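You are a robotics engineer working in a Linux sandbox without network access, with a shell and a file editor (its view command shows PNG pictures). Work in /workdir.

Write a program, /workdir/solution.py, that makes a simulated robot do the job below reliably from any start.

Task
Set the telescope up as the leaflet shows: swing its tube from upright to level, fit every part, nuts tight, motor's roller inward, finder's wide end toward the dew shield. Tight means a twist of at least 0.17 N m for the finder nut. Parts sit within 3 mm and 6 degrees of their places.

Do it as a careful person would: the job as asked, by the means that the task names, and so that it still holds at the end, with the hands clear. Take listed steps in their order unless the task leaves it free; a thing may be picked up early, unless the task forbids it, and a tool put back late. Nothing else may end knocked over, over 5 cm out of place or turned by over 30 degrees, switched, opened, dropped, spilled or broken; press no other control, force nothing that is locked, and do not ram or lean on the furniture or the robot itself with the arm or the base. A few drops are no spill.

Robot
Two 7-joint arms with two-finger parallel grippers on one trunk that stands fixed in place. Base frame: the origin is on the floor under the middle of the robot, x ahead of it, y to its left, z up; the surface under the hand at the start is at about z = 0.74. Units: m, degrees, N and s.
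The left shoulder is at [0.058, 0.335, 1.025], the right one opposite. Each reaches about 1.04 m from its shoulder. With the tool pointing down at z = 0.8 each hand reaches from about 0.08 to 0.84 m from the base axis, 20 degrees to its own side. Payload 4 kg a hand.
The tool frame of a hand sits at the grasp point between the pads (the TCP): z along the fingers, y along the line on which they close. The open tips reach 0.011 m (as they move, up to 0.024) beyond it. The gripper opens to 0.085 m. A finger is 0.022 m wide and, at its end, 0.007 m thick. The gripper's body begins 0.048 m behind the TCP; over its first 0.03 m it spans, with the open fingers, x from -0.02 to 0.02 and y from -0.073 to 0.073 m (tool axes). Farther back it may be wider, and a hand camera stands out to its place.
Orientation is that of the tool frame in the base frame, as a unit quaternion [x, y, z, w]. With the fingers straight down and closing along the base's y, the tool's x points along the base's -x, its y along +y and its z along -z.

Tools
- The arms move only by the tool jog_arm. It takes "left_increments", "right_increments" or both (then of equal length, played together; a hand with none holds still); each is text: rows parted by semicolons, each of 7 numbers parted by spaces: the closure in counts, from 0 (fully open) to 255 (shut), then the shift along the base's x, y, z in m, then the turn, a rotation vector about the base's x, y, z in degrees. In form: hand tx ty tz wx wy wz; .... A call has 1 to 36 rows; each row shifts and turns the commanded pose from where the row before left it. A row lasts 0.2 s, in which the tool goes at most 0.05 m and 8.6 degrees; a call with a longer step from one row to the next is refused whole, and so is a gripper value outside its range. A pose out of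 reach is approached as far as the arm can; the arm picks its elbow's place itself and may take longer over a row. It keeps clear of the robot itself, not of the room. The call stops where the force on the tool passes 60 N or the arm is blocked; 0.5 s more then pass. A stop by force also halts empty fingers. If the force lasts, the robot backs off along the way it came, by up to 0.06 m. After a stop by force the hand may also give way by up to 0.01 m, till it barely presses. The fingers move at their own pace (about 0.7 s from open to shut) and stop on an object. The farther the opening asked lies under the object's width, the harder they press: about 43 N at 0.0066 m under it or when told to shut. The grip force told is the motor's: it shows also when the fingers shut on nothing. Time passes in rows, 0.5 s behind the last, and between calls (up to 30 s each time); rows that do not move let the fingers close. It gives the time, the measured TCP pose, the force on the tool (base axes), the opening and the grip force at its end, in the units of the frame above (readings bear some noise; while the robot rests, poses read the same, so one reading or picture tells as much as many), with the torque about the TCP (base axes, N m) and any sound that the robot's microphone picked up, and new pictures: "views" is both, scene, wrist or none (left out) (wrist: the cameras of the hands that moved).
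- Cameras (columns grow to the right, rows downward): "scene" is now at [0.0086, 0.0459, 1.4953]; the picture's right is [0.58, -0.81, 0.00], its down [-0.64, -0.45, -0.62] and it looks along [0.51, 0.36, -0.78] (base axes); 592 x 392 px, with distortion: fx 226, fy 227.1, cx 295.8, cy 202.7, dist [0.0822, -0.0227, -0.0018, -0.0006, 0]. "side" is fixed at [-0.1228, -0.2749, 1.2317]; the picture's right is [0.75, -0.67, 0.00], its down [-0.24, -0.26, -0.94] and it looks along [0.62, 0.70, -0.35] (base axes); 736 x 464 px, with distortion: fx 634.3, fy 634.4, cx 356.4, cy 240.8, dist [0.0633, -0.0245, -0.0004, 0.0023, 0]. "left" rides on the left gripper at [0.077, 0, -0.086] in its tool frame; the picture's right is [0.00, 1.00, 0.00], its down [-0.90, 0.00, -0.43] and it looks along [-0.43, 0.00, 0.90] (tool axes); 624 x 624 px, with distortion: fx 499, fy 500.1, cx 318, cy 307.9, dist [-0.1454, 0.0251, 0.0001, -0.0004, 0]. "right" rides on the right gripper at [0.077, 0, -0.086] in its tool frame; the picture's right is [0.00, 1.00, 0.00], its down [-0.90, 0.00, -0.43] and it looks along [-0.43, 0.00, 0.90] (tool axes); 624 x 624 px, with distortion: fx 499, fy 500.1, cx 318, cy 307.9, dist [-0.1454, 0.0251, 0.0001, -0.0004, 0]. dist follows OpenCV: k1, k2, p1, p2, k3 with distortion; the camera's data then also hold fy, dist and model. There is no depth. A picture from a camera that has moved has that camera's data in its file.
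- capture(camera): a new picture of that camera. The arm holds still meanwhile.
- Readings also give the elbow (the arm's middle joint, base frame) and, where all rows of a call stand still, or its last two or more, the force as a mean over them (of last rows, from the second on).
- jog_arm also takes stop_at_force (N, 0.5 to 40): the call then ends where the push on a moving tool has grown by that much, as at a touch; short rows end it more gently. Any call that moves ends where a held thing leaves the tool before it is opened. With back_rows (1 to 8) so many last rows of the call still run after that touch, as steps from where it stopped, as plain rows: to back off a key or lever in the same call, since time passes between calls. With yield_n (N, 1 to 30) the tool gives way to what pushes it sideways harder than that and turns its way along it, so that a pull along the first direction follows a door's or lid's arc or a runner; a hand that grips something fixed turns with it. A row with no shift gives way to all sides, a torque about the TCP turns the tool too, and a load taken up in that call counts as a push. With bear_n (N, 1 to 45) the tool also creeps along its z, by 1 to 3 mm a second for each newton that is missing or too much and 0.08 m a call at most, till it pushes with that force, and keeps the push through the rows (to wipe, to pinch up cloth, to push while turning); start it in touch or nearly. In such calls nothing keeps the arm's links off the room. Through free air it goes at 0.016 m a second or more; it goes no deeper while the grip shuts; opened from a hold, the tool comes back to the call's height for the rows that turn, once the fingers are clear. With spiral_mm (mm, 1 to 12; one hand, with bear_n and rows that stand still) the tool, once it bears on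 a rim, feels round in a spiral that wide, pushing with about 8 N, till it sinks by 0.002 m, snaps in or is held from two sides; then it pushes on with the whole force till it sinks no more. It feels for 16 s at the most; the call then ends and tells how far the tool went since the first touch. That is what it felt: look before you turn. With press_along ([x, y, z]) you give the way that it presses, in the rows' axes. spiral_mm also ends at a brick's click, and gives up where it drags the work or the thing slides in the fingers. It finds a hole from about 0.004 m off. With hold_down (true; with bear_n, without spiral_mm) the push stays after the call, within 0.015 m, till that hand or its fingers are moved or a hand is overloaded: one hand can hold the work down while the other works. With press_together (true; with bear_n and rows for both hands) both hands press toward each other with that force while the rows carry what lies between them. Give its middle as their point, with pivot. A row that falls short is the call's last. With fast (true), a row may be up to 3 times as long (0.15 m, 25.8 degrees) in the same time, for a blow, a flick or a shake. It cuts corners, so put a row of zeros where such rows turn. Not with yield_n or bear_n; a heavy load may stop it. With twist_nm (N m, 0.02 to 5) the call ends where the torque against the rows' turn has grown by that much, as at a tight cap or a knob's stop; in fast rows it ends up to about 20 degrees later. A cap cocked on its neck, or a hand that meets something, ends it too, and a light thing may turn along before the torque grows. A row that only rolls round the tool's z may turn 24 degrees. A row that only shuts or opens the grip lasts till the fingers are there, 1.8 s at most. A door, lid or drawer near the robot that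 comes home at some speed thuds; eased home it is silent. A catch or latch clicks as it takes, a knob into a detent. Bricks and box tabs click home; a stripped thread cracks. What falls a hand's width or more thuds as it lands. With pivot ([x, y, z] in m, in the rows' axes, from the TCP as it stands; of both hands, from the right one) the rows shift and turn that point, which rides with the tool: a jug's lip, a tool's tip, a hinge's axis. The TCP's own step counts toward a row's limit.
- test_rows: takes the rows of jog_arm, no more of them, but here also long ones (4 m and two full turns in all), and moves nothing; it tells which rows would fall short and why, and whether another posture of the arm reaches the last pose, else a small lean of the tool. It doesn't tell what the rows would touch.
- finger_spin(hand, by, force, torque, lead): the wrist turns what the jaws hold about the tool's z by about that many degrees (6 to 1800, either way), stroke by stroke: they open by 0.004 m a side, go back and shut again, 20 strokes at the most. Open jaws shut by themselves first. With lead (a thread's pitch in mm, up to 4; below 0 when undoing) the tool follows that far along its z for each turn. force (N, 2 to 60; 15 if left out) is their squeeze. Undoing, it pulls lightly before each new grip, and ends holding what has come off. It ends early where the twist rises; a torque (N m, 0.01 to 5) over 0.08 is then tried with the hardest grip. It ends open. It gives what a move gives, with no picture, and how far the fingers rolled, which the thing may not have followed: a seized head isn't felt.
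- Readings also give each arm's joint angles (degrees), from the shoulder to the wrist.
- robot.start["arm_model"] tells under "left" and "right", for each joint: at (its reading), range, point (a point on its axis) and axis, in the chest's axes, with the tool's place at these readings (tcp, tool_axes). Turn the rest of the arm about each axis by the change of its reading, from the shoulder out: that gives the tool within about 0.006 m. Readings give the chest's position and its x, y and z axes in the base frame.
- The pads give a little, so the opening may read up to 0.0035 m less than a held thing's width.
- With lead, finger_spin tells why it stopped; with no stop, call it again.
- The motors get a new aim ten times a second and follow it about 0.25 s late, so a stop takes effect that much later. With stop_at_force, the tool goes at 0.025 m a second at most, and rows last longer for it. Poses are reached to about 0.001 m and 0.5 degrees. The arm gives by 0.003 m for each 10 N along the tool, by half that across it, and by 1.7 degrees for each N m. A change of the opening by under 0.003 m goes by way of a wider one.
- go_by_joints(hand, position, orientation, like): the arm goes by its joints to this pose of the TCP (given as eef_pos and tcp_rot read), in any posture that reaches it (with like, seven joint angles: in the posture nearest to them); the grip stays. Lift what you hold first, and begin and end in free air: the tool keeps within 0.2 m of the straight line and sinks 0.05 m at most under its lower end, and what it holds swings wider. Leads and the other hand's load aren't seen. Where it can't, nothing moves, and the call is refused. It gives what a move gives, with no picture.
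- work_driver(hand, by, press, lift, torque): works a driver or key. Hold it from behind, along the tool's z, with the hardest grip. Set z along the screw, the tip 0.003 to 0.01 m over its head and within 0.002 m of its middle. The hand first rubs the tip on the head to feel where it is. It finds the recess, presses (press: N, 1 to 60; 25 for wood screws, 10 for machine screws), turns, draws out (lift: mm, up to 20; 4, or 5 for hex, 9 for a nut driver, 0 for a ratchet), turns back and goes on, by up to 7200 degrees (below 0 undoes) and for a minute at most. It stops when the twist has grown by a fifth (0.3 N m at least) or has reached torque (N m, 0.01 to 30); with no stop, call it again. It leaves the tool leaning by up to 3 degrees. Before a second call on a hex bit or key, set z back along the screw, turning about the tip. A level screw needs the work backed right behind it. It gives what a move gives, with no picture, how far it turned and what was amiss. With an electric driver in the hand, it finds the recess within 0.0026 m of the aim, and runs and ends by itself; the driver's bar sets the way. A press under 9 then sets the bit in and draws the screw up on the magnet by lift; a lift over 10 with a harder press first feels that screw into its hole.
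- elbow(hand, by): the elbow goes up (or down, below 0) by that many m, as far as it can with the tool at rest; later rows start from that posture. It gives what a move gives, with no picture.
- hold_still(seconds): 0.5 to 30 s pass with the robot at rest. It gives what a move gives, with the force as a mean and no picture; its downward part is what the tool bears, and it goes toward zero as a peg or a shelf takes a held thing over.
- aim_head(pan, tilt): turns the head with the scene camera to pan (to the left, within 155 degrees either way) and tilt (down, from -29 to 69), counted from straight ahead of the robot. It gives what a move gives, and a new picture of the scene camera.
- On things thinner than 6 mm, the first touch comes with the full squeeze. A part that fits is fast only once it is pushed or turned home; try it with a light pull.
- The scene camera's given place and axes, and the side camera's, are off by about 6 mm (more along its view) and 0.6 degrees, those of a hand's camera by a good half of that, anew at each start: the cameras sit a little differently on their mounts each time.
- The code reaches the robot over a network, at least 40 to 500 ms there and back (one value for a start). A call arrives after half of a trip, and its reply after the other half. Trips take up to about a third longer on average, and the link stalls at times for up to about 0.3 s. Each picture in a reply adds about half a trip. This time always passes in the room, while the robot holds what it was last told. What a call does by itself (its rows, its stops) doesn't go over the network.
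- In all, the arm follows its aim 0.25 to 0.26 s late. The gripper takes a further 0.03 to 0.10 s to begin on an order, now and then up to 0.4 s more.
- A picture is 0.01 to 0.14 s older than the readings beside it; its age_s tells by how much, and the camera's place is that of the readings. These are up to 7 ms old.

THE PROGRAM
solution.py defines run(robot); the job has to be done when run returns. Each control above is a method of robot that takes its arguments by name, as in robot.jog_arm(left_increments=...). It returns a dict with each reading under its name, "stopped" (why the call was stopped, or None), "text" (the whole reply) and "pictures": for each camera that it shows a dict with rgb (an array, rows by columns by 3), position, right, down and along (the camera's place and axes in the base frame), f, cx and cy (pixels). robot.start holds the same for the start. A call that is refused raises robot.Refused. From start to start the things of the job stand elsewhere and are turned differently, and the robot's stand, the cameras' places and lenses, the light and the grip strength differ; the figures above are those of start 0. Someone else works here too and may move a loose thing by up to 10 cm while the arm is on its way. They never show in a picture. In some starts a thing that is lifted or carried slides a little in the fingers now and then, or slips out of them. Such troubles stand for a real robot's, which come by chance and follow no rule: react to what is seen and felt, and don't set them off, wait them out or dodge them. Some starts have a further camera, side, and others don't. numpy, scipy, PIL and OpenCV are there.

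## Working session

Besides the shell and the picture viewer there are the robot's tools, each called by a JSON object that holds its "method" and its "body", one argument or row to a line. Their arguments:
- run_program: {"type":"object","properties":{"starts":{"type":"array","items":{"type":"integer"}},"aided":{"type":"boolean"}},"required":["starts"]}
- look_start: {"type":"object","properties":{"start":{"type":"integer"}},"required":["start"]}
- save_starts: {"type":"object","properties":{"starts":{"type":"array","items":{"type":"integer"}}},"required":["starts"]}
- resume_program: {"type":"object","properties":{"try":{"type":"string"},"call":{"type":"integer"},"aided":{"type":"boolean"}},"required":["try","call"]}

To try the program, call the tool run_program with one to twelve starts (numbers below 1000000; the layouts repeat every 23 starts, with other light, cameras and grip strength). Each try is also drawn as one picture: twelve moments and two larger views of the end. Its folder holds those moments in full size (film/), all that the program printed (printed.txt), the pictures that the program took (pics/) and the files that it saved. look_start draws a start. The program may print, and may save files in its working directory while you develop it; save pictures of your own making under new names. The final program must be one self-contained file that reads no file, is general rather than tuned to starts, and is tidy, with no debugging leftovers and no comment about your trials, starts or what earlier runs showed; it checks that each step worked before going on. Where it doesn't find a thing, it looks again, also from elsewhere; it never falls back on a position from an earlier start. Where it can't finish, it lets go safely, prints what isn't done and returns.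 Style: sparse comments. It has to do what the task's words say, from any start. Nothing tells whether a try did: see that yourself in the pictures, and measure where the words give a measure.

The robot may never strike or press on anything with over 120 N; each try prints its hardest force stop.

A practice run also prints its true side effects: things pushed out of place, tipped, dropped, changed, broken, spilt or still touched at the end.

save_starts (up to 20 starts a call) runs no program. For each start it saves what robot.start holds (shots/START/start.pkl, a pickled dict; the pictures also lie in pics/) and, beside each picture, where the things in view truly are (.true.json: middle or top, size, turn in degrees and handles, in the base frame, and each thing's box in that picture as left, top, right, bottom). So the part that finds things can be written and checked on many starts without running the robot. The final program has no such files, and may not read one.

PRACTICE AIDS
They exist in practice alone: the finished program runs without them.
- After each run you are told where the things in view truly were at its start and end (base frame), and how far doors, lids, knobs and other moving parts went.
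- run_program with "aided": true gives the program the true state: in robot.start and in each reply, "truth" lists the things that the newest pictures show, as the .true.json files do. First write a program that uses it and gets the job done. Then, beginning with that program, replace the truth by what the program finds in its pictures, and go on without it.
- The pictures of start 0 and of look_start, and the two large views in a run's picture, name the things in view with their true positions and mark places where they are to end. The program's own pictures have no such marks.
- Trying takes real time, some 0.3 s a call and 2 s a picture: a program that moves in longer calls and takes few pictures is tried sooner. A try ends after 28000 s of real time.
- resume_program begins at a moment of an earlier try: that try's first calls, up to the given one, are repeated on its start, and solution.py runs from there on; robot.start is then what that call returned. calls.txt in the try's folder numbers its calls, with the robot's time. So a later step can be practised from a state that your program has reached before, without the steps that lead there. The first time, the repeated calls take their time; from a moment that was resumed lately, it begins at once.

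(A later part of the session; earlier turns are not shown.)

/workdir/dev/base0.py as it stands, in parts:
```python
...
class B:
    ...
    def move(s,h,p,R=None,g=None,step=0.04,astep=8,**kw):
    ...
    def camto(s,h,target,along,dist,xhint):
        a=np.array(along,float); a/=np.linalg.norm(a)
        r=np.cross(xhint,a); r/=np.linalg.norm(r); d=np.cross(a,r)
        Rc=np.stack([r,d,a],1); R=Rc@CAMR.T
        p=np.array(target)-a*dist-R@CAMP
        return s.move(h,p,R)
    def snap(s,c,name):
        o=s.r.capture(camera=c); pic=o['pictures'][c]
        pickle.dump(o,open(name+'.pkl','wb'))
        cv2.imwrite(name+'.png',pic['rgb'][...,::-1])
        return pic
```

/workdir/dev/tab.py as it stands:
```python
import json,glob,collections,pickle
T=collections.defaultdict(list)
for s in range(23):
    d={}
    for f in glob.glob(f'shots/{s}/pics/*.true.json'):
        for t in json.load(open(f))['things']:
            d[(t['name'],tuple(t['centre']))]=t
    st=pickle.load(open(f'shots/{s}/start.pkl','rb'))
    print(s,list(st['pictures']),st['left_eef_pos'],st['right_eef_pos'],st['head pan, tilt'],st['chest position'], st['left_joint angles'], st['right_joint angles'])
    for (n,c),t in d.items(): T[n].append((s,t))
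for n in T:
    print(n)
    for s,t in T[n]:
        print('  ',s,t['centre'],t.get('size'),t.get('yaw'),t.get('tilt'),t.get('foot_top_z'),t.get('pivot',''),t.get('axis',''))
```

{"method": "run_program", "body": {
  "starts": [0],
  "aided": true
}}

```text
start 0: the program ran to its end; ended at 18 s after 15 calls; force stops 0; side effects: none; picture: runs/004_start0/film.png
truly, at the start (base frame, m): roller motor middle [0.397, 0.689, 0.77], turned -158.0 degrees; battery pack middle [0.361, 0.765, 0.766], turned -123.0 degrees; keypad middle [0.395, 0.575, 0.76], turned 0.0 degrees; blue eyepiece middle [0.724, 0.232, 0.769], turned -163.0 degrees; green eyepiece middle [0.765, 0.425, 0.766], turned 141.0 degrees; red eyepiece middle [0.445, 0.115, 0.782], turned 139.0 degrees; barlow lens middle [0.422, 0.371, 0.779], turned -166.0 degrees; counterweight middle [0.576, 0.15, 0.76], turned 7.0 degrees; dew shield middle [0.62, 0.725, 0.781], turned -4.0 degrees; finder bracket middle [0.372, 0.472, 0.764], turned 164.0 degrees; finder scope middle [0.521, 0.88, 0.763], turned 88.0 degrees; finder nut middle [0.331, 0.254, 0.752], turned -93.0 degrees; finder nut middle [0.352, 0.195, 0.756], turned 0.0 degrees; telescope tube middle [0.588, 0.462, 0.956], turned to -0.0 degrees (shut 0.0, open 90.0); telescope stand middle [0.55, 0.46, 0.857], turned -90.0 degrees; telescope board middle [0.505, 0.46, 0.75], turned -90.0 degrees
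truly, at the end (base frame, m): roller motor middle [0.397, 0.689, 0.77], turned -158.0 degrees; battery pack middle [0.361, 0.765, 0.766], turned -123.0 degrees; keypad middle [0.395, 0.575, 0.76], turned 0.0 degrees; blue eyepiece middle [0.724, 0.232, 0.769], turned -163.0 degrees; green eyepiece middle [0.765, 0.425, 0.766], turned 141.0 degrees; red eyepiece middle [0.445, 0.115, 0.782], turned 139.0 degrees; barlow lens middle [0.422, 0.371, 0.779], turned -166.0 degrees; counterweight middle [0.576, 0.15, 0.76], turned 7.0 degrees; dew shield middle [0.62, 0.725, 0.781], turned -4.0 degrees; finder bracket middle [0.372, 0.472, 0.764], turned 164.0 degrees; finder scope middle [0.521, 0.88, 0.763], turned 88.0 degrees; finder nut middle [0.331, 0.254, 0.752], turned -93.0 degrees; finder nut middle [0.352, 0.195, 0.756], turned 0.0 degrees; telescope tube middle [0.588, 0.462, 0.956], turned to -0.0 degrees (shut 0.0, open 90.0); telescope leaflet middle [0.808, 0.777, 0.873], turned -94.0 degrees; telescope stand middle [0.55, 0.46, 0.857], turned -90.0 degrees
truly, parts that move: telescope tube turns from 0 (shut) to 90 (open) degrees: -0 at the start, -0 to -0 on the way, -0 at the end
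left -> [0.42 0.72 1.12] err [-1.   1.3 -0.5] [-0.2  0.1  0. ] None [-36.4, 32.3, 25.1, 50.5, -13.3, 99.6, -124.3]
left -> [0.5721 0.77   1.0914] err [ 1.  -1.6  0.9] [ 0.  -0.1 -0.1] None [-42.6, 38.3, 17.7, 50.5, -34.1, 77.4, -121.7]
left -> [0.6921 0.87   1.0514] err [-48.6 -40.1  16.2] [ 0.4 -0.2  0.4] None [-48.3, 63.3, 18.8, 2.2, -38.9, 94.9, -136.6]
left -> [0.6921 0.77   1.0514] err [0.8 1.3 1. ] [-0.2  0.  -0.2] None [-39.3, 57.6, 19.6, 18.5, -36.6, 85.3, -136.0]
left -> [0.6921 0.67   1.0514] err [ 0.  -0.8 -0. ] [ 0.2 -0.2  0.1] None [-26.4, 42.0, 20.6, 51.5, -33.2, 68.2, -133.6]
left -> [0.6521 0.87   0.9614] err [ 0.3  1.1 -2. ] [0.2 0.  0.1] None [-49.1, 69.7, 18.0, 8.5, -38.6, 84.7, -129.5]
left -> [0.6521 0.77   0.9614] err [-1.6  0.4  1.1] [-0.2  0.3  0.1] None [-37.9, 49.9, 17.3, 51.9, -37.1, 64.2, -120.9]
left -> [0.6521 0.67   0.9614] err [ 0.6 -0.3  0.5] [ 0.1 -0.4 -0.2] None [-28.3, 40.1, 17.2, 71.9, -36.9, 52.1, -121.6]
time_s: 17.7
left_eef_pos: [0.6527, 0.6697, 0.9619]
left_tcp_rot: [0.002, 0.97, 0.0, 0.242]
left_wrist_force: [-0.5, 0.4, 0.2]
left_torque: [-0.01, 0.03, 0.01]
left_width: 0.085
left_gripper_force: 0.1
left_joint angles: [-28.3, 40.1, 17.2, 71.9, -36.9, 52.1, -121.6]
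left_elbow: [0.2986, 0.4641, 1.3434]
right_eef_pos: [0.3755, 0.023, 1.0485]
right_tcp_rot: [0.0, 1.0, 0.0, 0.0]
right_wrist_force: [0.1, 0.4, 0.9]
right_torque: [0.02, 0.0, 0.0]
right_width: 0.0852
right_gripper_force: 0.0
right_joint angles: [50.4, 22.9, 3.7, 77.1, -1.4, 80.1, 133.2]
right_elbow: [0.1682, -0.2079, 1.4149]
left joints allow a turn about the tool's z of: [350.0, -60.0]
chest position: [-0.0001, -0.0, 1.0247]
chest axes: [[1.0, -0.0001, 0.0], [0.0001, 1.0, 0.0], [0.0, 0.0, 1.0]]
head pan, tilt: [35.4, 51.5]
dict_keys(['stopped', 'text', 'time_s', 'left_eef_pos', 'left_tcp_rot', 'left_wrist_force', 'left_torque', 'left_width', 'left_gripper_force', 'left_joint angles', 'left_elbow', 'right_eef_pos', 'right_tcp_rot', 'right_wrist_force', 'right_torque', 'right_width', 'right_gripper_force', 'right_joint angles', 'right_elbow', "left joints allow a turn about the tool's z of", 'chest position', 'chest axes', 'head pan, tilt', 'truth', 'pictures'])
```

```bash
cd /workdir; ls -R runs/004_start0 | head -60; cat runs/004_start0/calls.txt | head -5; f=$(find runs/004_start0 -name leaf0.png); python3 -c "
import cv2,sys
im=cv2.imread('$f'); im=cv2.rotate(im,cv2.ROTATE_180); cv2.imwrite('/tmp/a.png',cv2.resize(im,None,fx=2,fy=2,interpolation=cv2.INTER_CUBIC))"
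```

```text
runs/004_start0:
calls.txt
film
film.png
leaf0.pkl
leaf0.png
leaf1.pkl
leaf1.png
leaf2.pkl
leaf2.png
leaf3.pkl
leaf3.png
leaf4.pkl
leaf4.png
leaf5.pkl
leaf5.png
leaf6.pkl
leaf6.png
pics
printed.txt
solution.py

runs/004_start0/film:
00_0s.png
01_0s.png
02_6s.png
03_6s.png
04_6s.png
05_6s.png
06_13s.png
07_13s.png
08_13s.png
09_13s.png
10_18s.png
11_18s.png

runs/004_start0/pics:
000_left.json
000_left.png
000_right.json
000_right.png
000_scene.json
000_scene.png
000_side.json
000_side.png
003_left.json
003_left.png
006_left.json
006_left.png
008_left.json
008_left.png
010_left.json
010_left.png
013_left.json
013_left.png
015_left.json
015_left.png
017_left.json
017_left.png
1 1.4 s jog_arm
2 3.1 s jog_arm
3 3.3 s capture
4 5.8 s jog_arm
5 6.0 s capture
```

View /tmp/a.png

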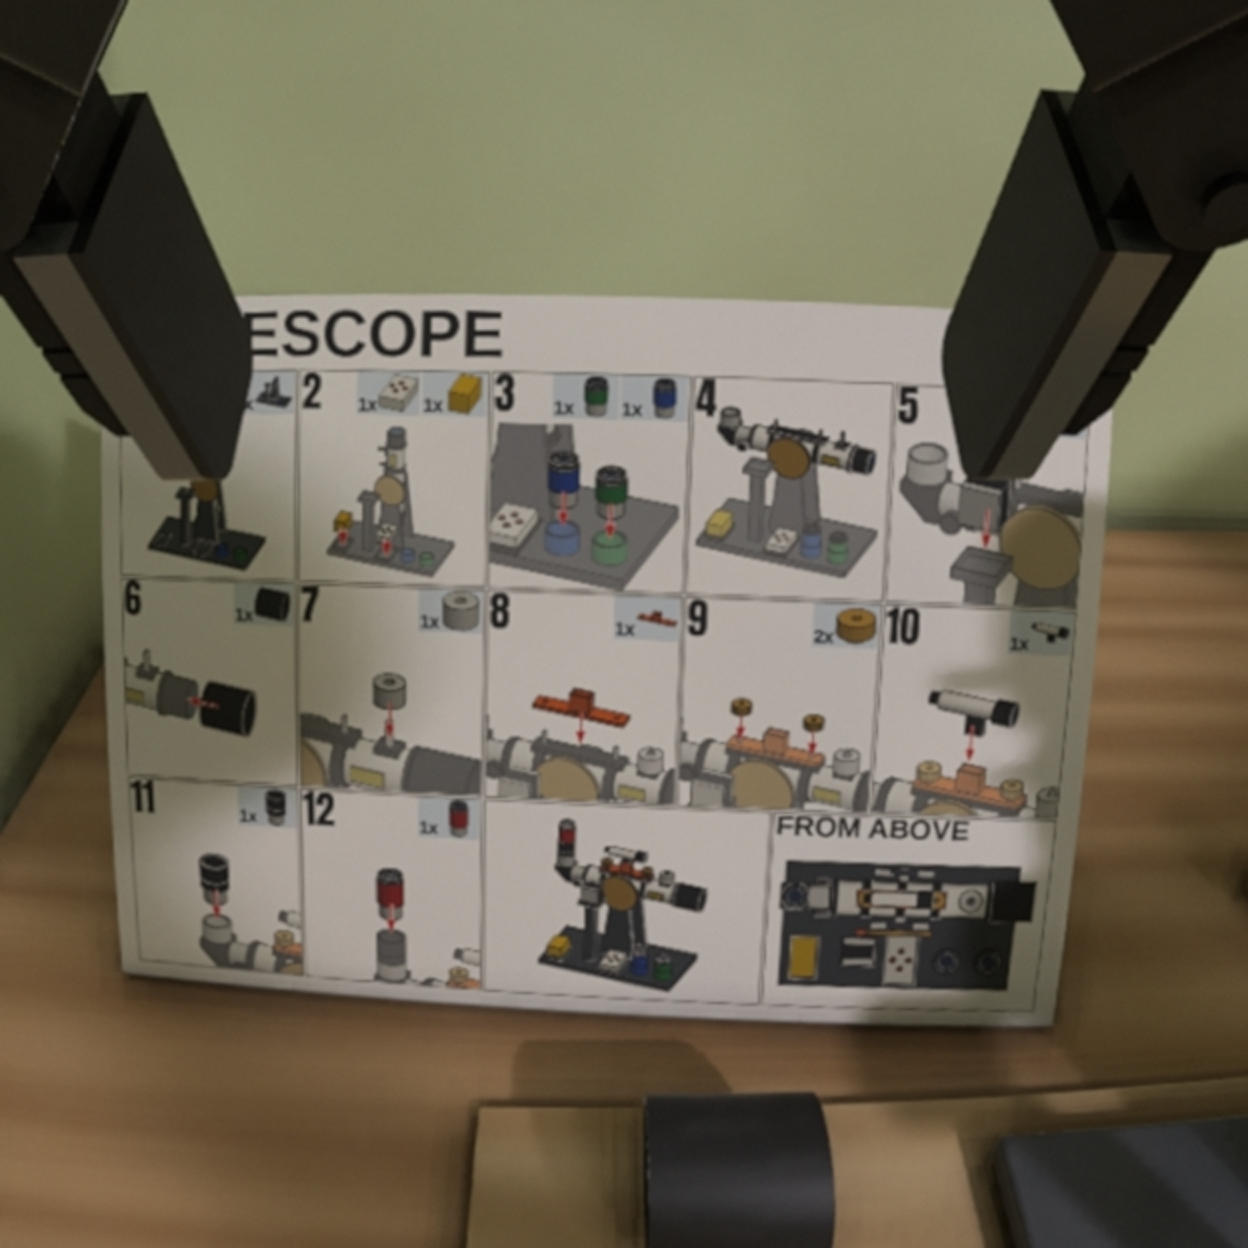

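```bash
cd /workdir/runs/004_start0; python3 -c "
import cv2,numpy as np
ims=[cv2.rotate(cv2.imread(f'leaf{i}.png'),cv2.ROTATE_180) for i in (3,6)]
im=np.hstack(ims); im=np.clip(im*1.4,0,255).astype('uint8')
cv2.imwrite('/tmp/a.png',cv2.resize(im,None,fx=1.5,fy=1.5,interpolation=cv2.INTER_CUBIC))"
```

```text
(no output)
```

View /tmp/a.png

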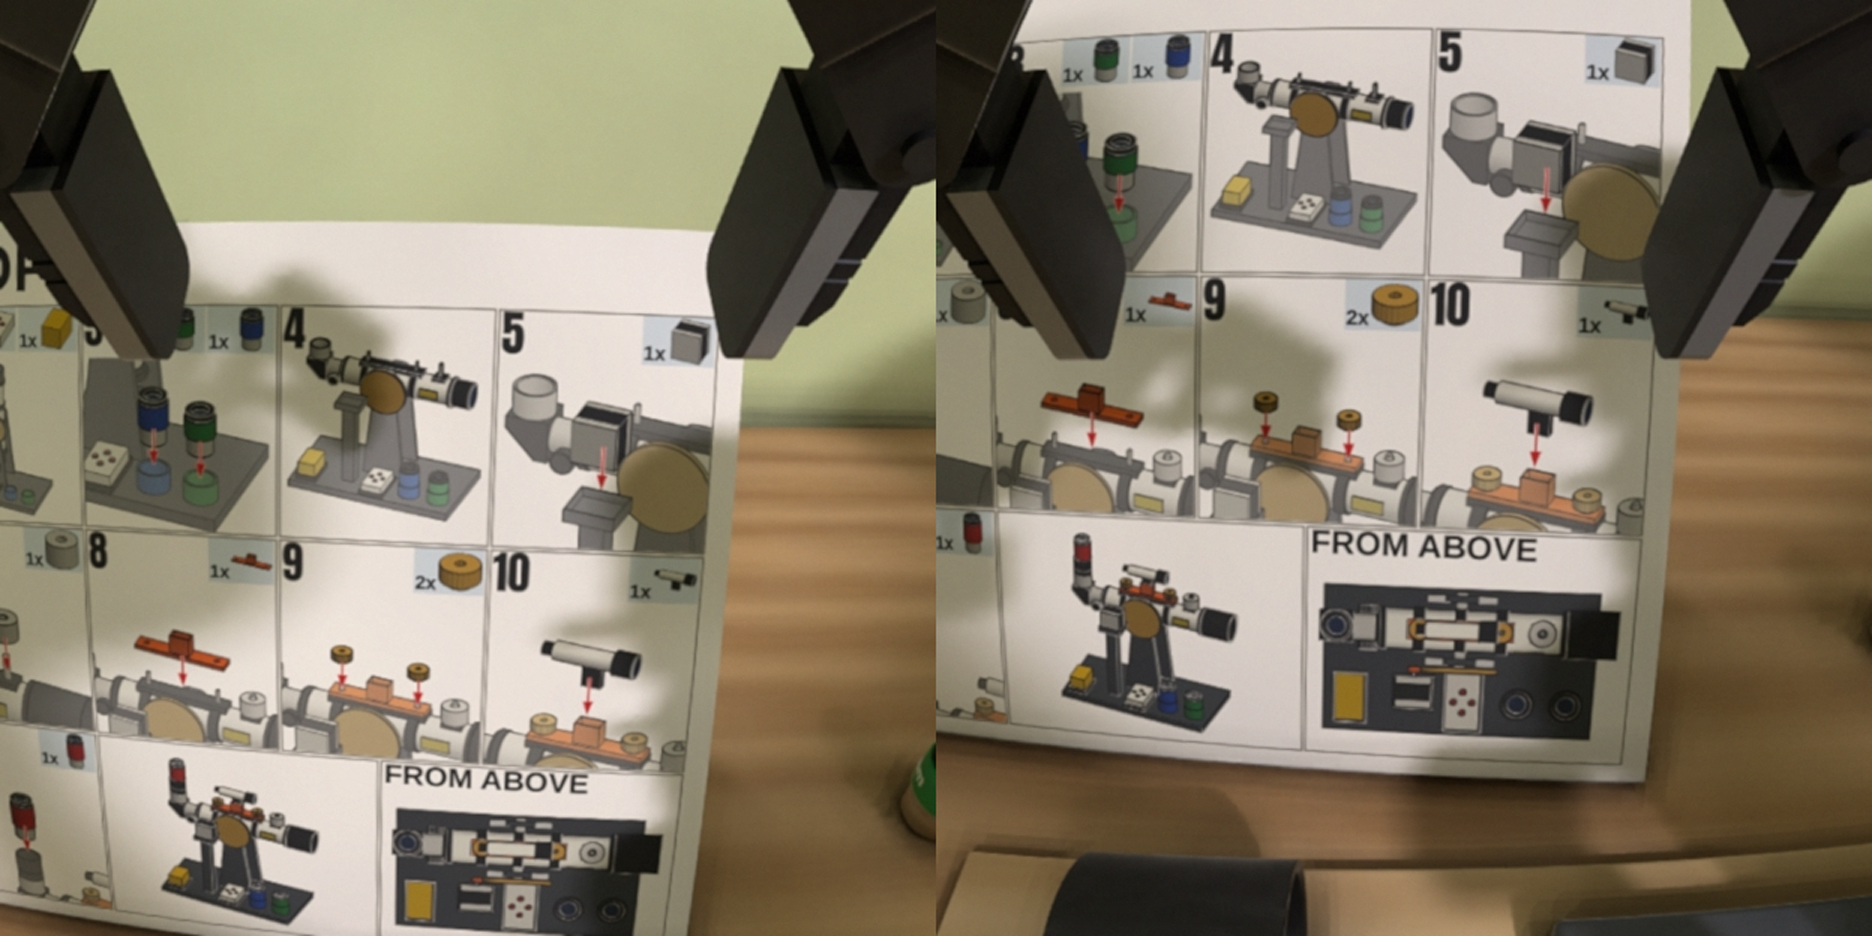

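```bash
cd /workdir; python3 -c "
import cv2
print(cv2.imread('runs/004_start0/film.png').shape, cv2.imread('runs/004_start0/film/00_0s.png').shape)"; python3 dev/tab.py | sed -n '/^barlow/,/^dew/p' | cut -c1-100 | head -30; python3 dev/tab.py | grep -A23 '^red eyep' | tail -1
```

```text
(1000, 1280, 3) (400, 640, 3)
barlow lens
   0 [0.422, 0.371, 0.779] [0.04, 0.04, 0.06] -166.0 0 [0.749, 0.809]  
   1 [0.453, 0.237, 0.779] [0.04, 0.04, 0.06] 108.0 0 [0.749, 0.809]  
   2 [0.471, 0.192, 0.779] [0.04, 0.04, 0.06] -172.0 0 [0.749, 0.809]  
   3 [0.278, 0.04, 0.779] [0.04, 0.04, 0.06] 9.0 0 [0.749, 0.809]  
   4 [0.65, 0.299, 0.77] [0.04, 0.04, 0.06] 36.0 0 [0.74, 0.8]  
   5 [0.496, 0.286, 0.779] [0.04, 0.04, 0.06] 116.0 0 [0.749, 0.809]  
   6 [0.426, 0.363, 0.779] [0.04, 0.04, 0.06] 98.0 0 [0.749, 0.809]  
   7 [0.378, 0.236, 0.76] [0.04, 0.04, 0.06] -1.0 90 [0.735, 0.785]  
   8 [0.349, 0.068, 0.779] [0.04, 0.04, 0.06] -16.0 0 [0.749, 0.809]  
   9 [0.676, 0.189, 0.77] [0.04, 0.04, 0.06] 122.0 0 [0.74, 0.8]  
   10 [0.638, 0.115, 0.77] [0.04, 0.04, 0.06] 160.0 0 [0.74, 0.8]  
   11 [0.445, 0.159, 0.77] [0.04, 0.04, 0.06] -123.0 0 [0.74, 0.8]  
   12 [0.296, 0.248, 0.779] [0.04, 0.04, 0.06] 102.0 0 [0.749, 0.809]  
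   13 [0.249, 0.098, 0.779] [0.04, 0.04, 0.06] 52.0 0 [0.749, 0.809]  
   14 [0.647, 0.573, 0.77] [0.04, 0.04, 0.06] -123.0 0 [0.74, 0.8]  
   15 [0.639, 0.491, 0.77] [0.04, 0.04, 0.06] -179.0 0 [0.74, 0.8]  
   16 [0.682, 0.267, 0.77] [0.04, 0.04, 0.06] -86.0 0 [0.74, 0.8]  
   17 [0.706, 0.161, 0.77] [0.04, 0.04, 0.06] -25.0 0 [0.74, 0.8]  
   18 [0.398, 0.124, 0.76] [0.04, 0.04, 0.06] -178.0 89 [0.731, 0.788]  
   19 [0.713, 0.242, 0.77] [0.04, 0.04, 0.06] -22.0 0 [0.74, 0.8]  
   20 [0.339, 0.007, 0.779] [0.04, 0.04, 0.06] 81.0 0 [0.749, 0.809]  
   21 [0.31, 0.148, 0.779] [0.04, 0.04, 0.06] -162.0 0 [0.749, 0.809]  
   22 [0.38, 0.169, 0.779] [0.04, 0.04, 0.06] -170.0 0 [0.749, 0.809]  
counterweight
   0 [0.576, 0.15, 0.76] [0.032, 0.032, 0.022] 7.0 0 [0.749, 0.771]  
   1 [0.707, 0.397, 0.751] [0.032, 0.032, 0.022] 37.0 0 [0.74, 0.762]  
   2 [0.456, 0.073, 0.76] [0.032, 0.032, 0.022] -54.0 0 [0.749, 0.771]  
   3 [0.599, 0.412, 0.751] [0.032, 0.032, 0.022] -126.0 0 [0.74, 0.762]  
   4 [0.255, 0.209, 0.76] [0.032, 0.032, 0.022] 159.0 0 [0.749, 0.771]  
   22 [0.688, 0.294, 0.758] [0.037, 0.037, 0.066] 93.0 90 [0.736, 0.78]  
```

View /workdir/runs/004_start0/film.png

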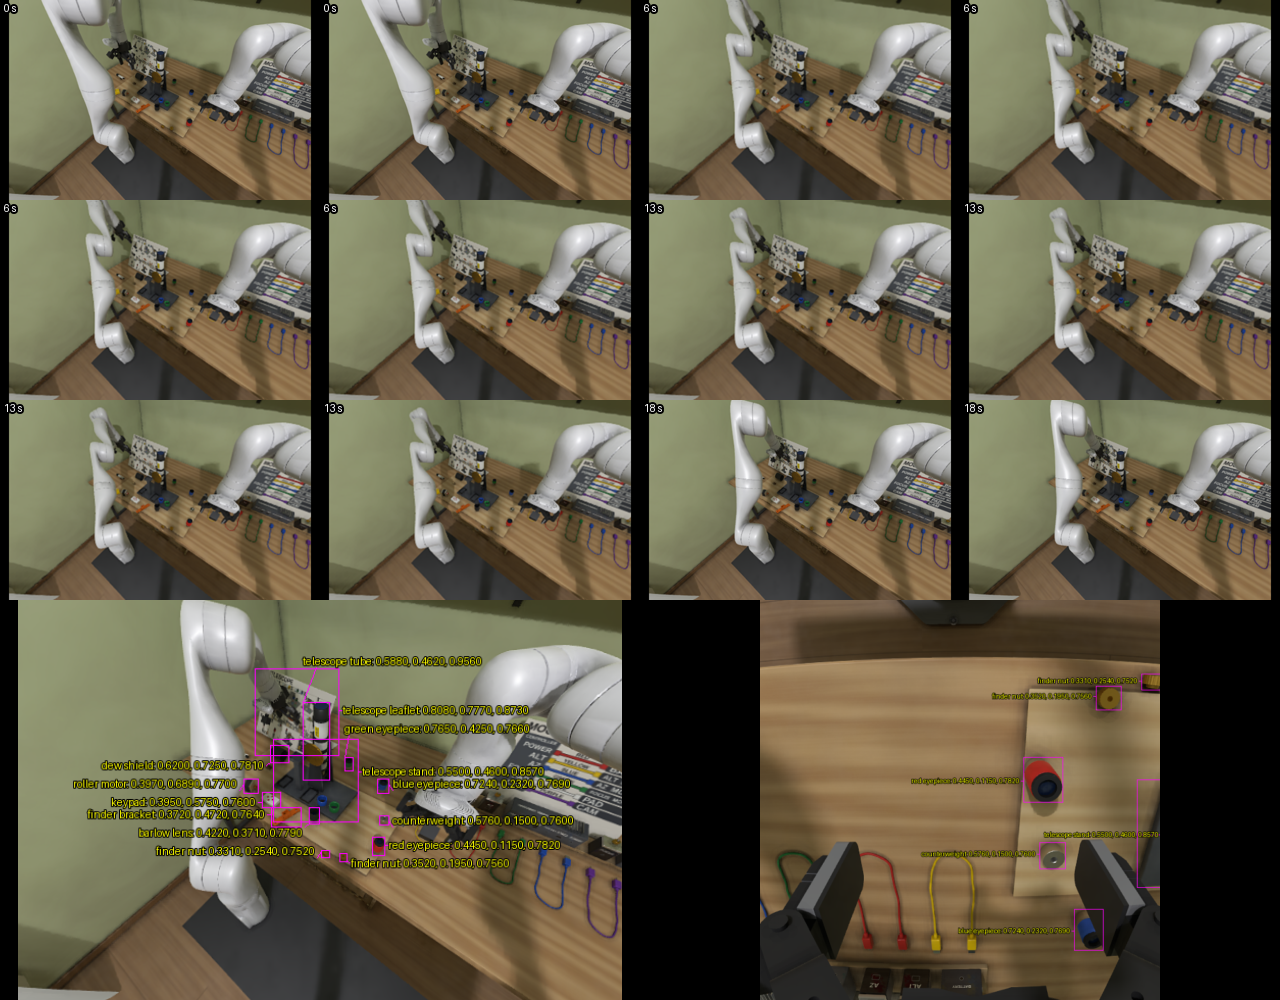

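```bash
cd /workdir; cat dev/base0.py > solution.py; cat >> solution.py <<'E'
def run(robot):
    b=B(robot)
    h='left'
    i=0
    def v(t,a,d,xh=[-1,0,0]):
        nonlocal i
        b.camto(h,t,a,d,xh); b.snap(h,'v%02d'%i); i+=1
    up=[0,0,1]
    v([0.55,0.46,0.88],[0.8,0,-0.5],0.40,up)
    v([0.51,0.38,0.77],[0.6,0,-0.8],0.22,up)
    v([0.51,0.48,0.77],[0.6,0,-0.8],0.26,up)
    v([0.51,0.58,0.77],[0.6,0,-0.8],0.22,up)
    v([0.52,0.52,0.92],[0.7,0,-0.7],0.18,up)
    v([0.51,0.59,0.77],[0.25,0,-1],0.22,up)
    v([0.61,0.725,0.78],[0.4,0,-1],0.2,up)
    v([0.61,0.725,0.78],[0.3,-0.6,-0.7],0.2,up)
    v([0.55,0.50,0.88],[0.2,-0.8,-0.5],0.38,up)
    v([0.59,0.46,1.03],[0.2,-0.8,-0.4],0.25,up)
    v([0.52,0.88,0.76],[0.6,0,-0.7],0.18,up)
    v([0.52,0.88,0.76],[0.1,0,-1],0.18,up)
    v([0.38,0.72,0.77],[0.4,0,-1],0.2,up)
    v([0.39,0.69,0.77],[0.5,0.5,-0.7],0.2,up)
    v([0.37,0.50,0.77],[0.3,0,-1],0.22,up)
    v([0.42,0.37,0.79],[0.3,0,-1],0.18,up)
    v([0.34,0.23,0.75],[0.3,0,-1],0.16,up)
    v([0.445,0.115,0.79],[0.7,0,-0.7],0.18,up)
E
python3 - <<'E'
s=open('/workdir/solution.py').read()
s=s.replace("    i=0\n","    i=0\n    b.move('right',[0.35,-0.3,1.1])\n")
open('/workdir/solution.py','w').write(s)
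E
```

```text
(no output)
```

{"method": "run_program", "body": {
  "starts": [0],
  "aided": true
}}

```text
start 0: the program ran to its end; ended at 47 s after 37 calls; force stops 1, the hardest at 76 N; side effects: scope stand was pushed out of place; picture: runs/005_start0/film.png
truly, at the start (base frame, m): roller motor middle [0.397, 0.689, 0.77], turned -158.0 degrees; battery pack middle [0.361, 0.765, 0.766], turned -123.0 degrees; keypad middle [0.395, 0.575, 0.76], turned 0.0 degrees; blue eyepiece middle [0.724, 0.232, 0.769], turned -163.0 degrees; green eyepiece middle [0.765, 0.425, 0.766], turned 141.0 degrees; red eyepiece middle [0.445, 0.115, 0.782], turned 139.0 degrees; barlow lens middle [0.422, 0.371, 0.779], turned -166.0 degrees; counterweight middle [0.576, 0.15, 0.76], turned 7.0 degrees; dew shield middle [0.62, 0.725, 0.781], turned -4.0 degrees; finder bracket middle [0.372, 0.472, 0.764], turned 164.0 degrees; finder scope middle [0.521, 0.88, 0.763], turned 88.0 degrees; finder nut middle [0.331, 0.254, 0.752], turned -93.0 degrees; finder nut middle [0.352, 0.195, 0.756], turned 0.0 degrees; telescope tube middle [0.588, 0.462, 0.956], turned to -0.0 degrees (shut 0.0, open 90.0); telescope stand middle [0.55, 0.46, 0.857], turned -90.0 degrees; telescope board middle [0.505, 0.46, 0.75], turned -90.0 degrees
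truly, at the end (base frame, m): roller motor middle [0.397, 0.689, 0.77], turned -158.0 degrees; battery pack middle [0.361, 0.765, 0.766], turned -123.0 degrees; keypad middle [0.395, 0.575, 0.76], turned 0.0 degrees; blue eyepiece middle [0.724, 0.232, 0.769], turned -163.0 degrees; green eyepiece middle [0.765, 0.425, 0.766], turned 141.0 degrees; red eyepiece middle [0.445, 0.115, 0.782], turned 139.0 degrees; barlow lens middle [0.392, 0.386, 0.779], turned -126.0 degrees; counterweight middle [0.576, 0.15, 0.76], turned 7.0 degrees; dew shield middle [0.62, 0.725, 0.781], turned -18.0 degrees; finder bracket middle [0.333, 0.487, 0.761], turned -176.0 degrees; finder scope middle [0.521, 0.88, 0.763], turned 88.0 degrees; finder nut middle [0.331, 0.254, 0.752], turned -93.0 degrees; finder nut middle [0.352, 0.195, 0.756], turned 0.0 degrees; yellow lead middle [0.663, 0.002, 0.743]; red lead middle [0.663, -0.123, 0.743]; telescope board middle [0.505, 0.46, 0.75], turned -90.0 degrees
truly, parts that move: telescope tube turns from 0 (shut) to 90 (open) degrees: -0 at the start, -0 to -0 on the way, -0 at the end
[-19.8, -21.8, 21.2, 128.2, -17.5, 48.4, -129.8]
left -> [0.4704 0.38   0.8768] err [-0.2  0.8  0.3] [-0.1 -0.   0.1] None [-2.1, 20.5, 8.3, 118.9, -9.9, 29.9, -162.3]
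left -> [0.4464 0.48   0.9088] err [ 0.4 -0.6 -0.1] [-0.1  0.1 -0. ] None [-17.4, 17.6, 9.5, 115.3, -13.0, 37.8, -144.1]
left -> [0.4704 0.58   0.8768] err [ 0.2  0.  -0.5] [-0.2  0.1 -0. ] None [-30.9, 28.5, 6.9, 104.7, -16.2, 39.1, -131.3]
left -> [0.494  0.52   0.9918] err [-0.4 -0.5 -0. ] [ 0.4  0.2 -0.3] None [-23.4, 14.2, 7.8, 104.0, -15.8, 46.1, -139.5]
left -> [0.5149 0.59   0.8838] err [ -2.6 -30.2  51.1] [-5.5 -5.5 -2. ] stopped in row 4 (left hand): the force on the tool passed its limit at 76 N (the readings are from after the stop); the commanded pose is now the measured one [-22.7, 37.7, 9.8, 74.4, -7.4, 76.4, -144.3]
left -> [0.6069 0.725  0.8748] err [ -79.  -119.9   56.3] [-11.5   8.5  -3.9] stopped in row 5 (left hand): the arm was blocked (hand on something outside); the commanded pose is now the measured one [-27.8, 50.1, 10.7, 52.4, -9.6, 94.7, -139.2]
left -> [0.5929 0.7593 0.8668] err [ -44.9 -109.8   58.5] [-4.  20.2 18.7] stopped in row 8 (left hand): the arm was blocked (hand on something outside); the commanded pose is now the measured one [-39.5, 58.2, -0.1, 37.8, -11.9, 101.1, -99.5]
left -> [0.4982 0.707  1.0473] err [ 0.4  0.4 -0.6] [ 0.1 -1.6 -0.2] None [-60.1, 61.9, -43.3, 19.1, 5.9, 117.9, -68.5]
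left -> [0.5631 0.5678 1.1199] err [ 1.9  1.3 -1. ] [-0.3  0.3 -0.5] None [-52.1, 54.1, -45.6, 27.4, -3.4, 113.6, -85.3]
left -> [0.4995 0.88   0.8336] err [-0.1 -0.8  1.5] [ 0.1 -0.  -0.1] None [-62.7, 60.1, -15.7, 50.7, 1.3, 61.5, -124.6]
left -> [0.5453 0.88   0.8321] err [-23.4  -1.1   1.1] [  0.2 -17.2  -0. ] None [-49.2, 79.9, -5.0, 2.4, 7.2, 99.3, -130.7]
left -> [0.3769 0.72   0.8648] err [-0.3  1.6  0.6] [ 0.2  0.  -0. ] None [-53.0, 38.4, -5.9, 87.0, 7.9, 57.4, -136.2]
left -> [0.3613 0.6613 0.8558] err [ 0.1 -0.4 -1.6] [-0.2 -0.3 -0.1] None [-44.2, 24.0, 6.2, 123.1, -18.4, 13.9, -158.4]
left -> [0.3696 0.5    0.8839] err [-0.9  0.1  0.5] [ 0.3  0.2 -0. ] None [-19.5, 23.7, 8.0, 110.7, 1.4, 53.6, -153.9]
left -> [0.4311 0.37   0.8656] err [-0.8 -0.8 -0.6] [ 0.  -0.   0.2] None [2.6, 28.3, 11.5, 107.6, -5.3, 53.4, -168.7]
left -> [0.3569 0.23   0.8064] err [2.1 1.1 0.9] [-0.2 -0.1 -0.2] None [40.5, 32.9, 34.3, 122.6, -29.6, 42.3, -164.8]
left -> [0.419  0.115  0.8618] err [-0.8 -0.8 -0.1] [-0.   0.3  0.2] None [84.7, 33.6, 63.3, 125.2, -47.0, 27.9, -170.3]
```

```bash
cd /workdir; cat > dev/mont.py <<'E'
import cv2,numpy as np,sys
def mont(files,cols=3,scale=1.0,gain=1.3,out='/tmp/a.png',rot=True,crop=None):
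    ims=[]
    for f in files:
        im=cv2.imread(f) if isinstance(f,str) else f
        if rot: im=cv2.rotate(im,cv2.ROTATE_180)
        if crop: im=im[crop[1]:crop[3],crop[0]:crop[2]]
        im=(255*np.clip(im/255.*gain,0,1)**0.85).astype('uint8')
        im=cv2.resize(im,None,fx=scale,fy=scale,interpolation=cv2.INTER_CUBIC if scale>1 else cv2.INTER_AREA)
        if isinstance(f,str): cv2.putText(im,f.split('/')[-1][:-4],(3,12),0,0.45,(0,255,255),1)
        ims.append(im)
    H=max(i.shape[0] for i in ims); W=max(i.shape[1] for i in ims)
    ims=[cv2.copyMakeBorder(i,0,H-i.shape[0],0,W-i.shape[1],0) for i in ims]
    while len(ims)%cols: ims.append(np.zeros_like(ims[0]))
    cv2.imwrite(out,np.vstack([np.hstack(ims[i:i+cols]) for i in range(0,len(ims),cols)]))
if __name__=='__main__':
    mont(sys.argv[3:],int(sys.argv[1]),float(sys.argv[2]))
E
cd runs/005_start0; python3 ../../dev/mont.py 3 1 v0[0-4].png v08.png; python3 -c "
import sys; sys.path.insert(0,'/workdir/dev')
from mont import mont
mont(['v09.png','v10.png','v11.png','v12.png','v13.png','v14.png','v15.png','v16.png','v17.png'],3,1,out='/tmp/b.png',crop=(0,150,624,550))"
```

```text
(no output)
```

View /tmp/a.png

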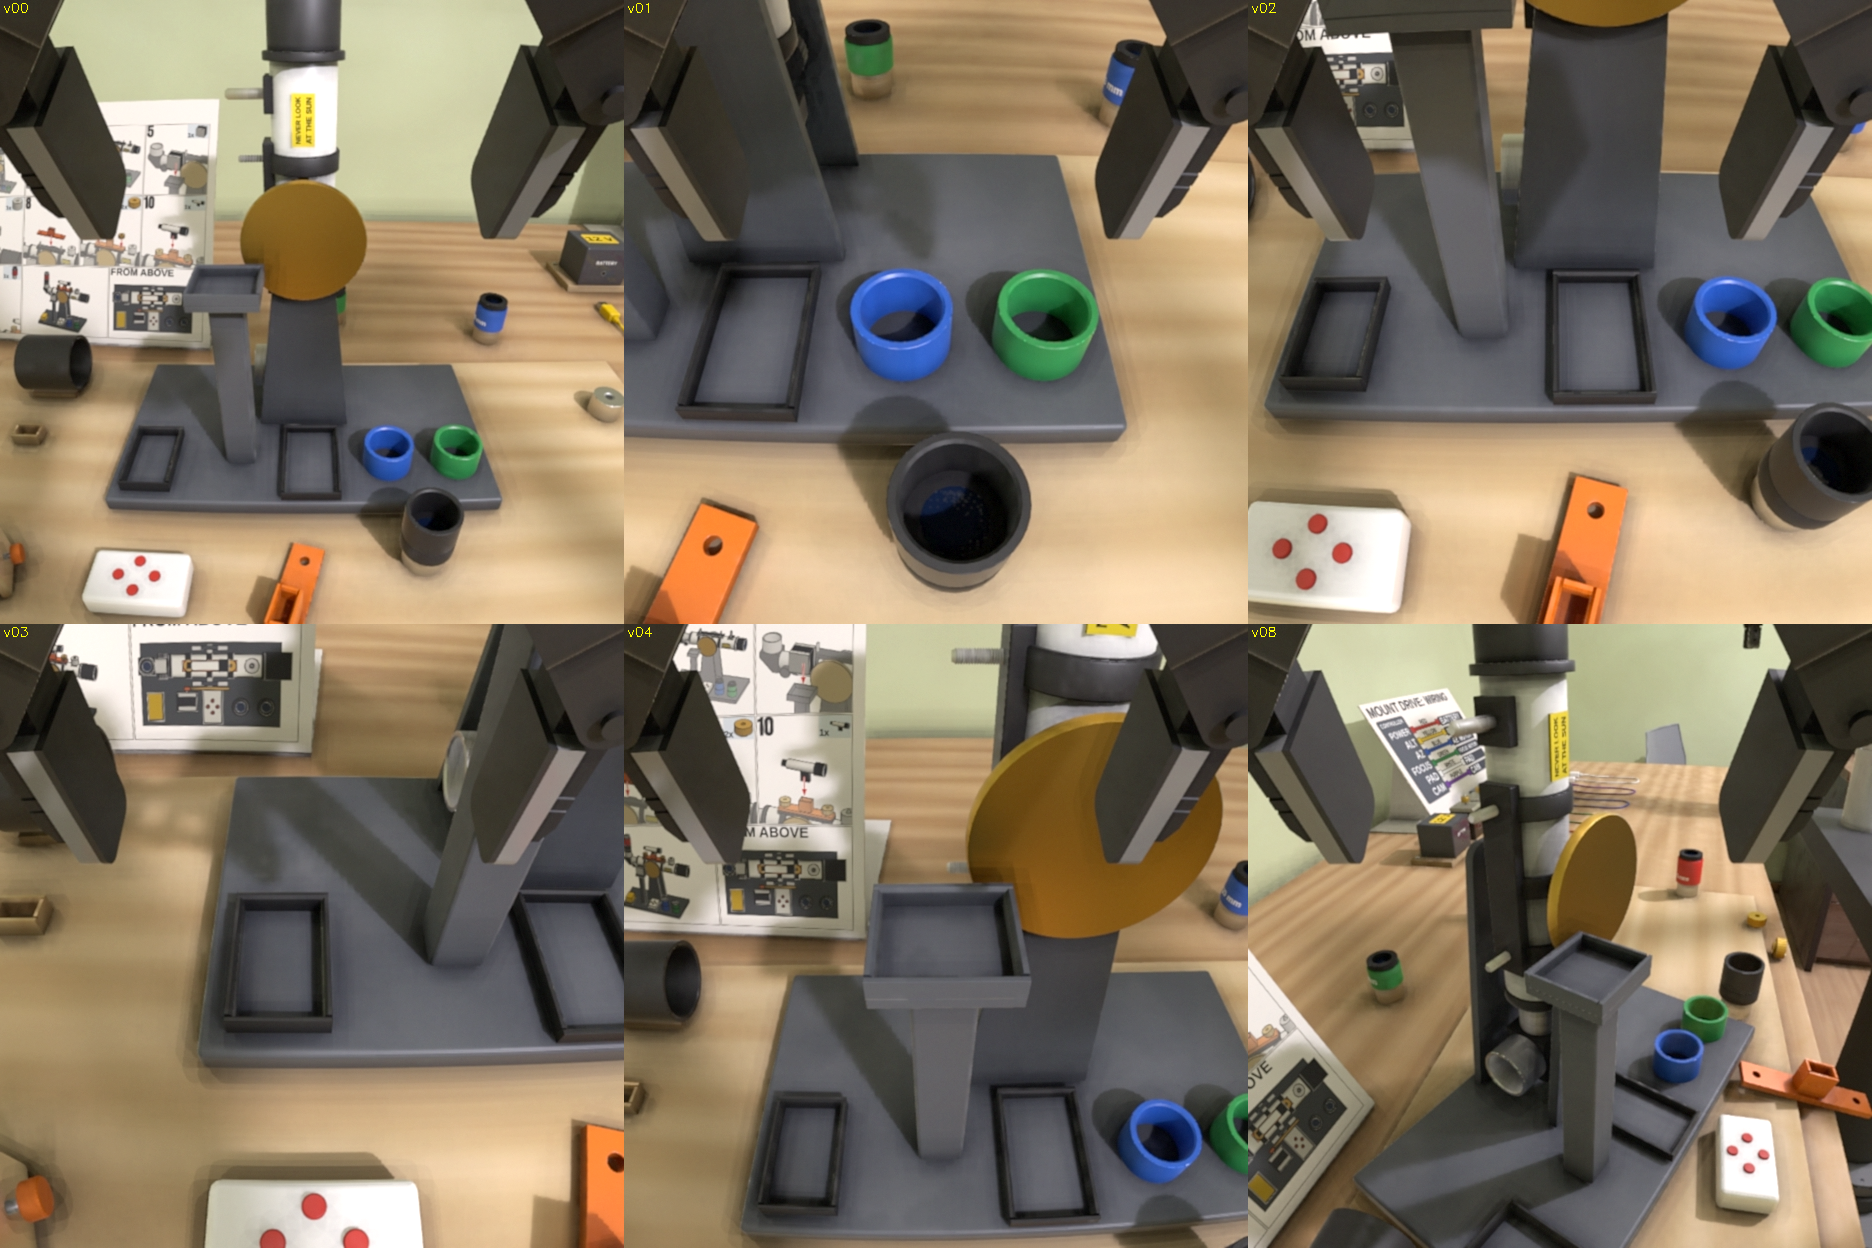

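View /tmp/b.png

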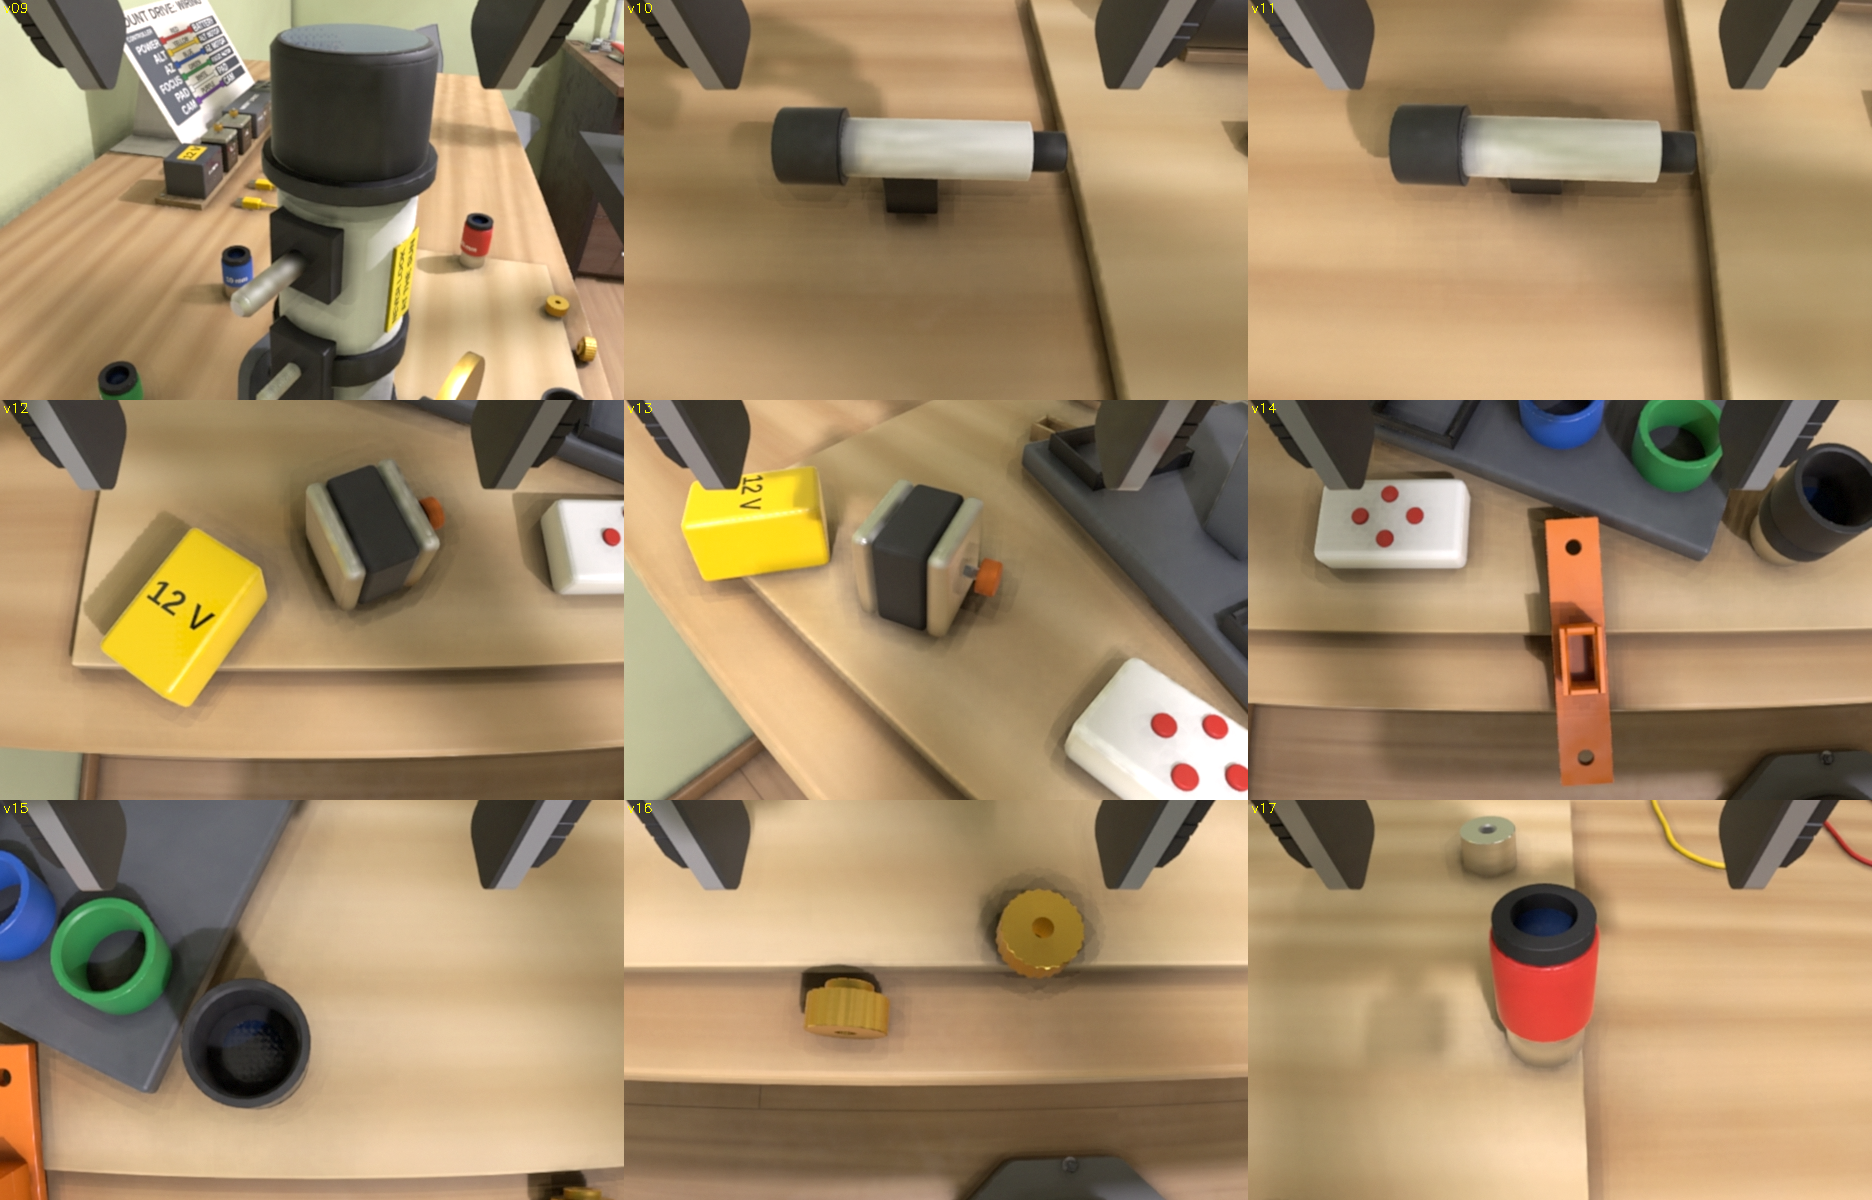

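```bash
cd /workdir
python3 -c "
import sys; sys.path.insert(0,'dev')
from mont import mont
mont([f'shots/{i}/pics/000_left.png' for i in range(1,21)],5,0.6,gain=1.0)"
```

```text
(no output)
```

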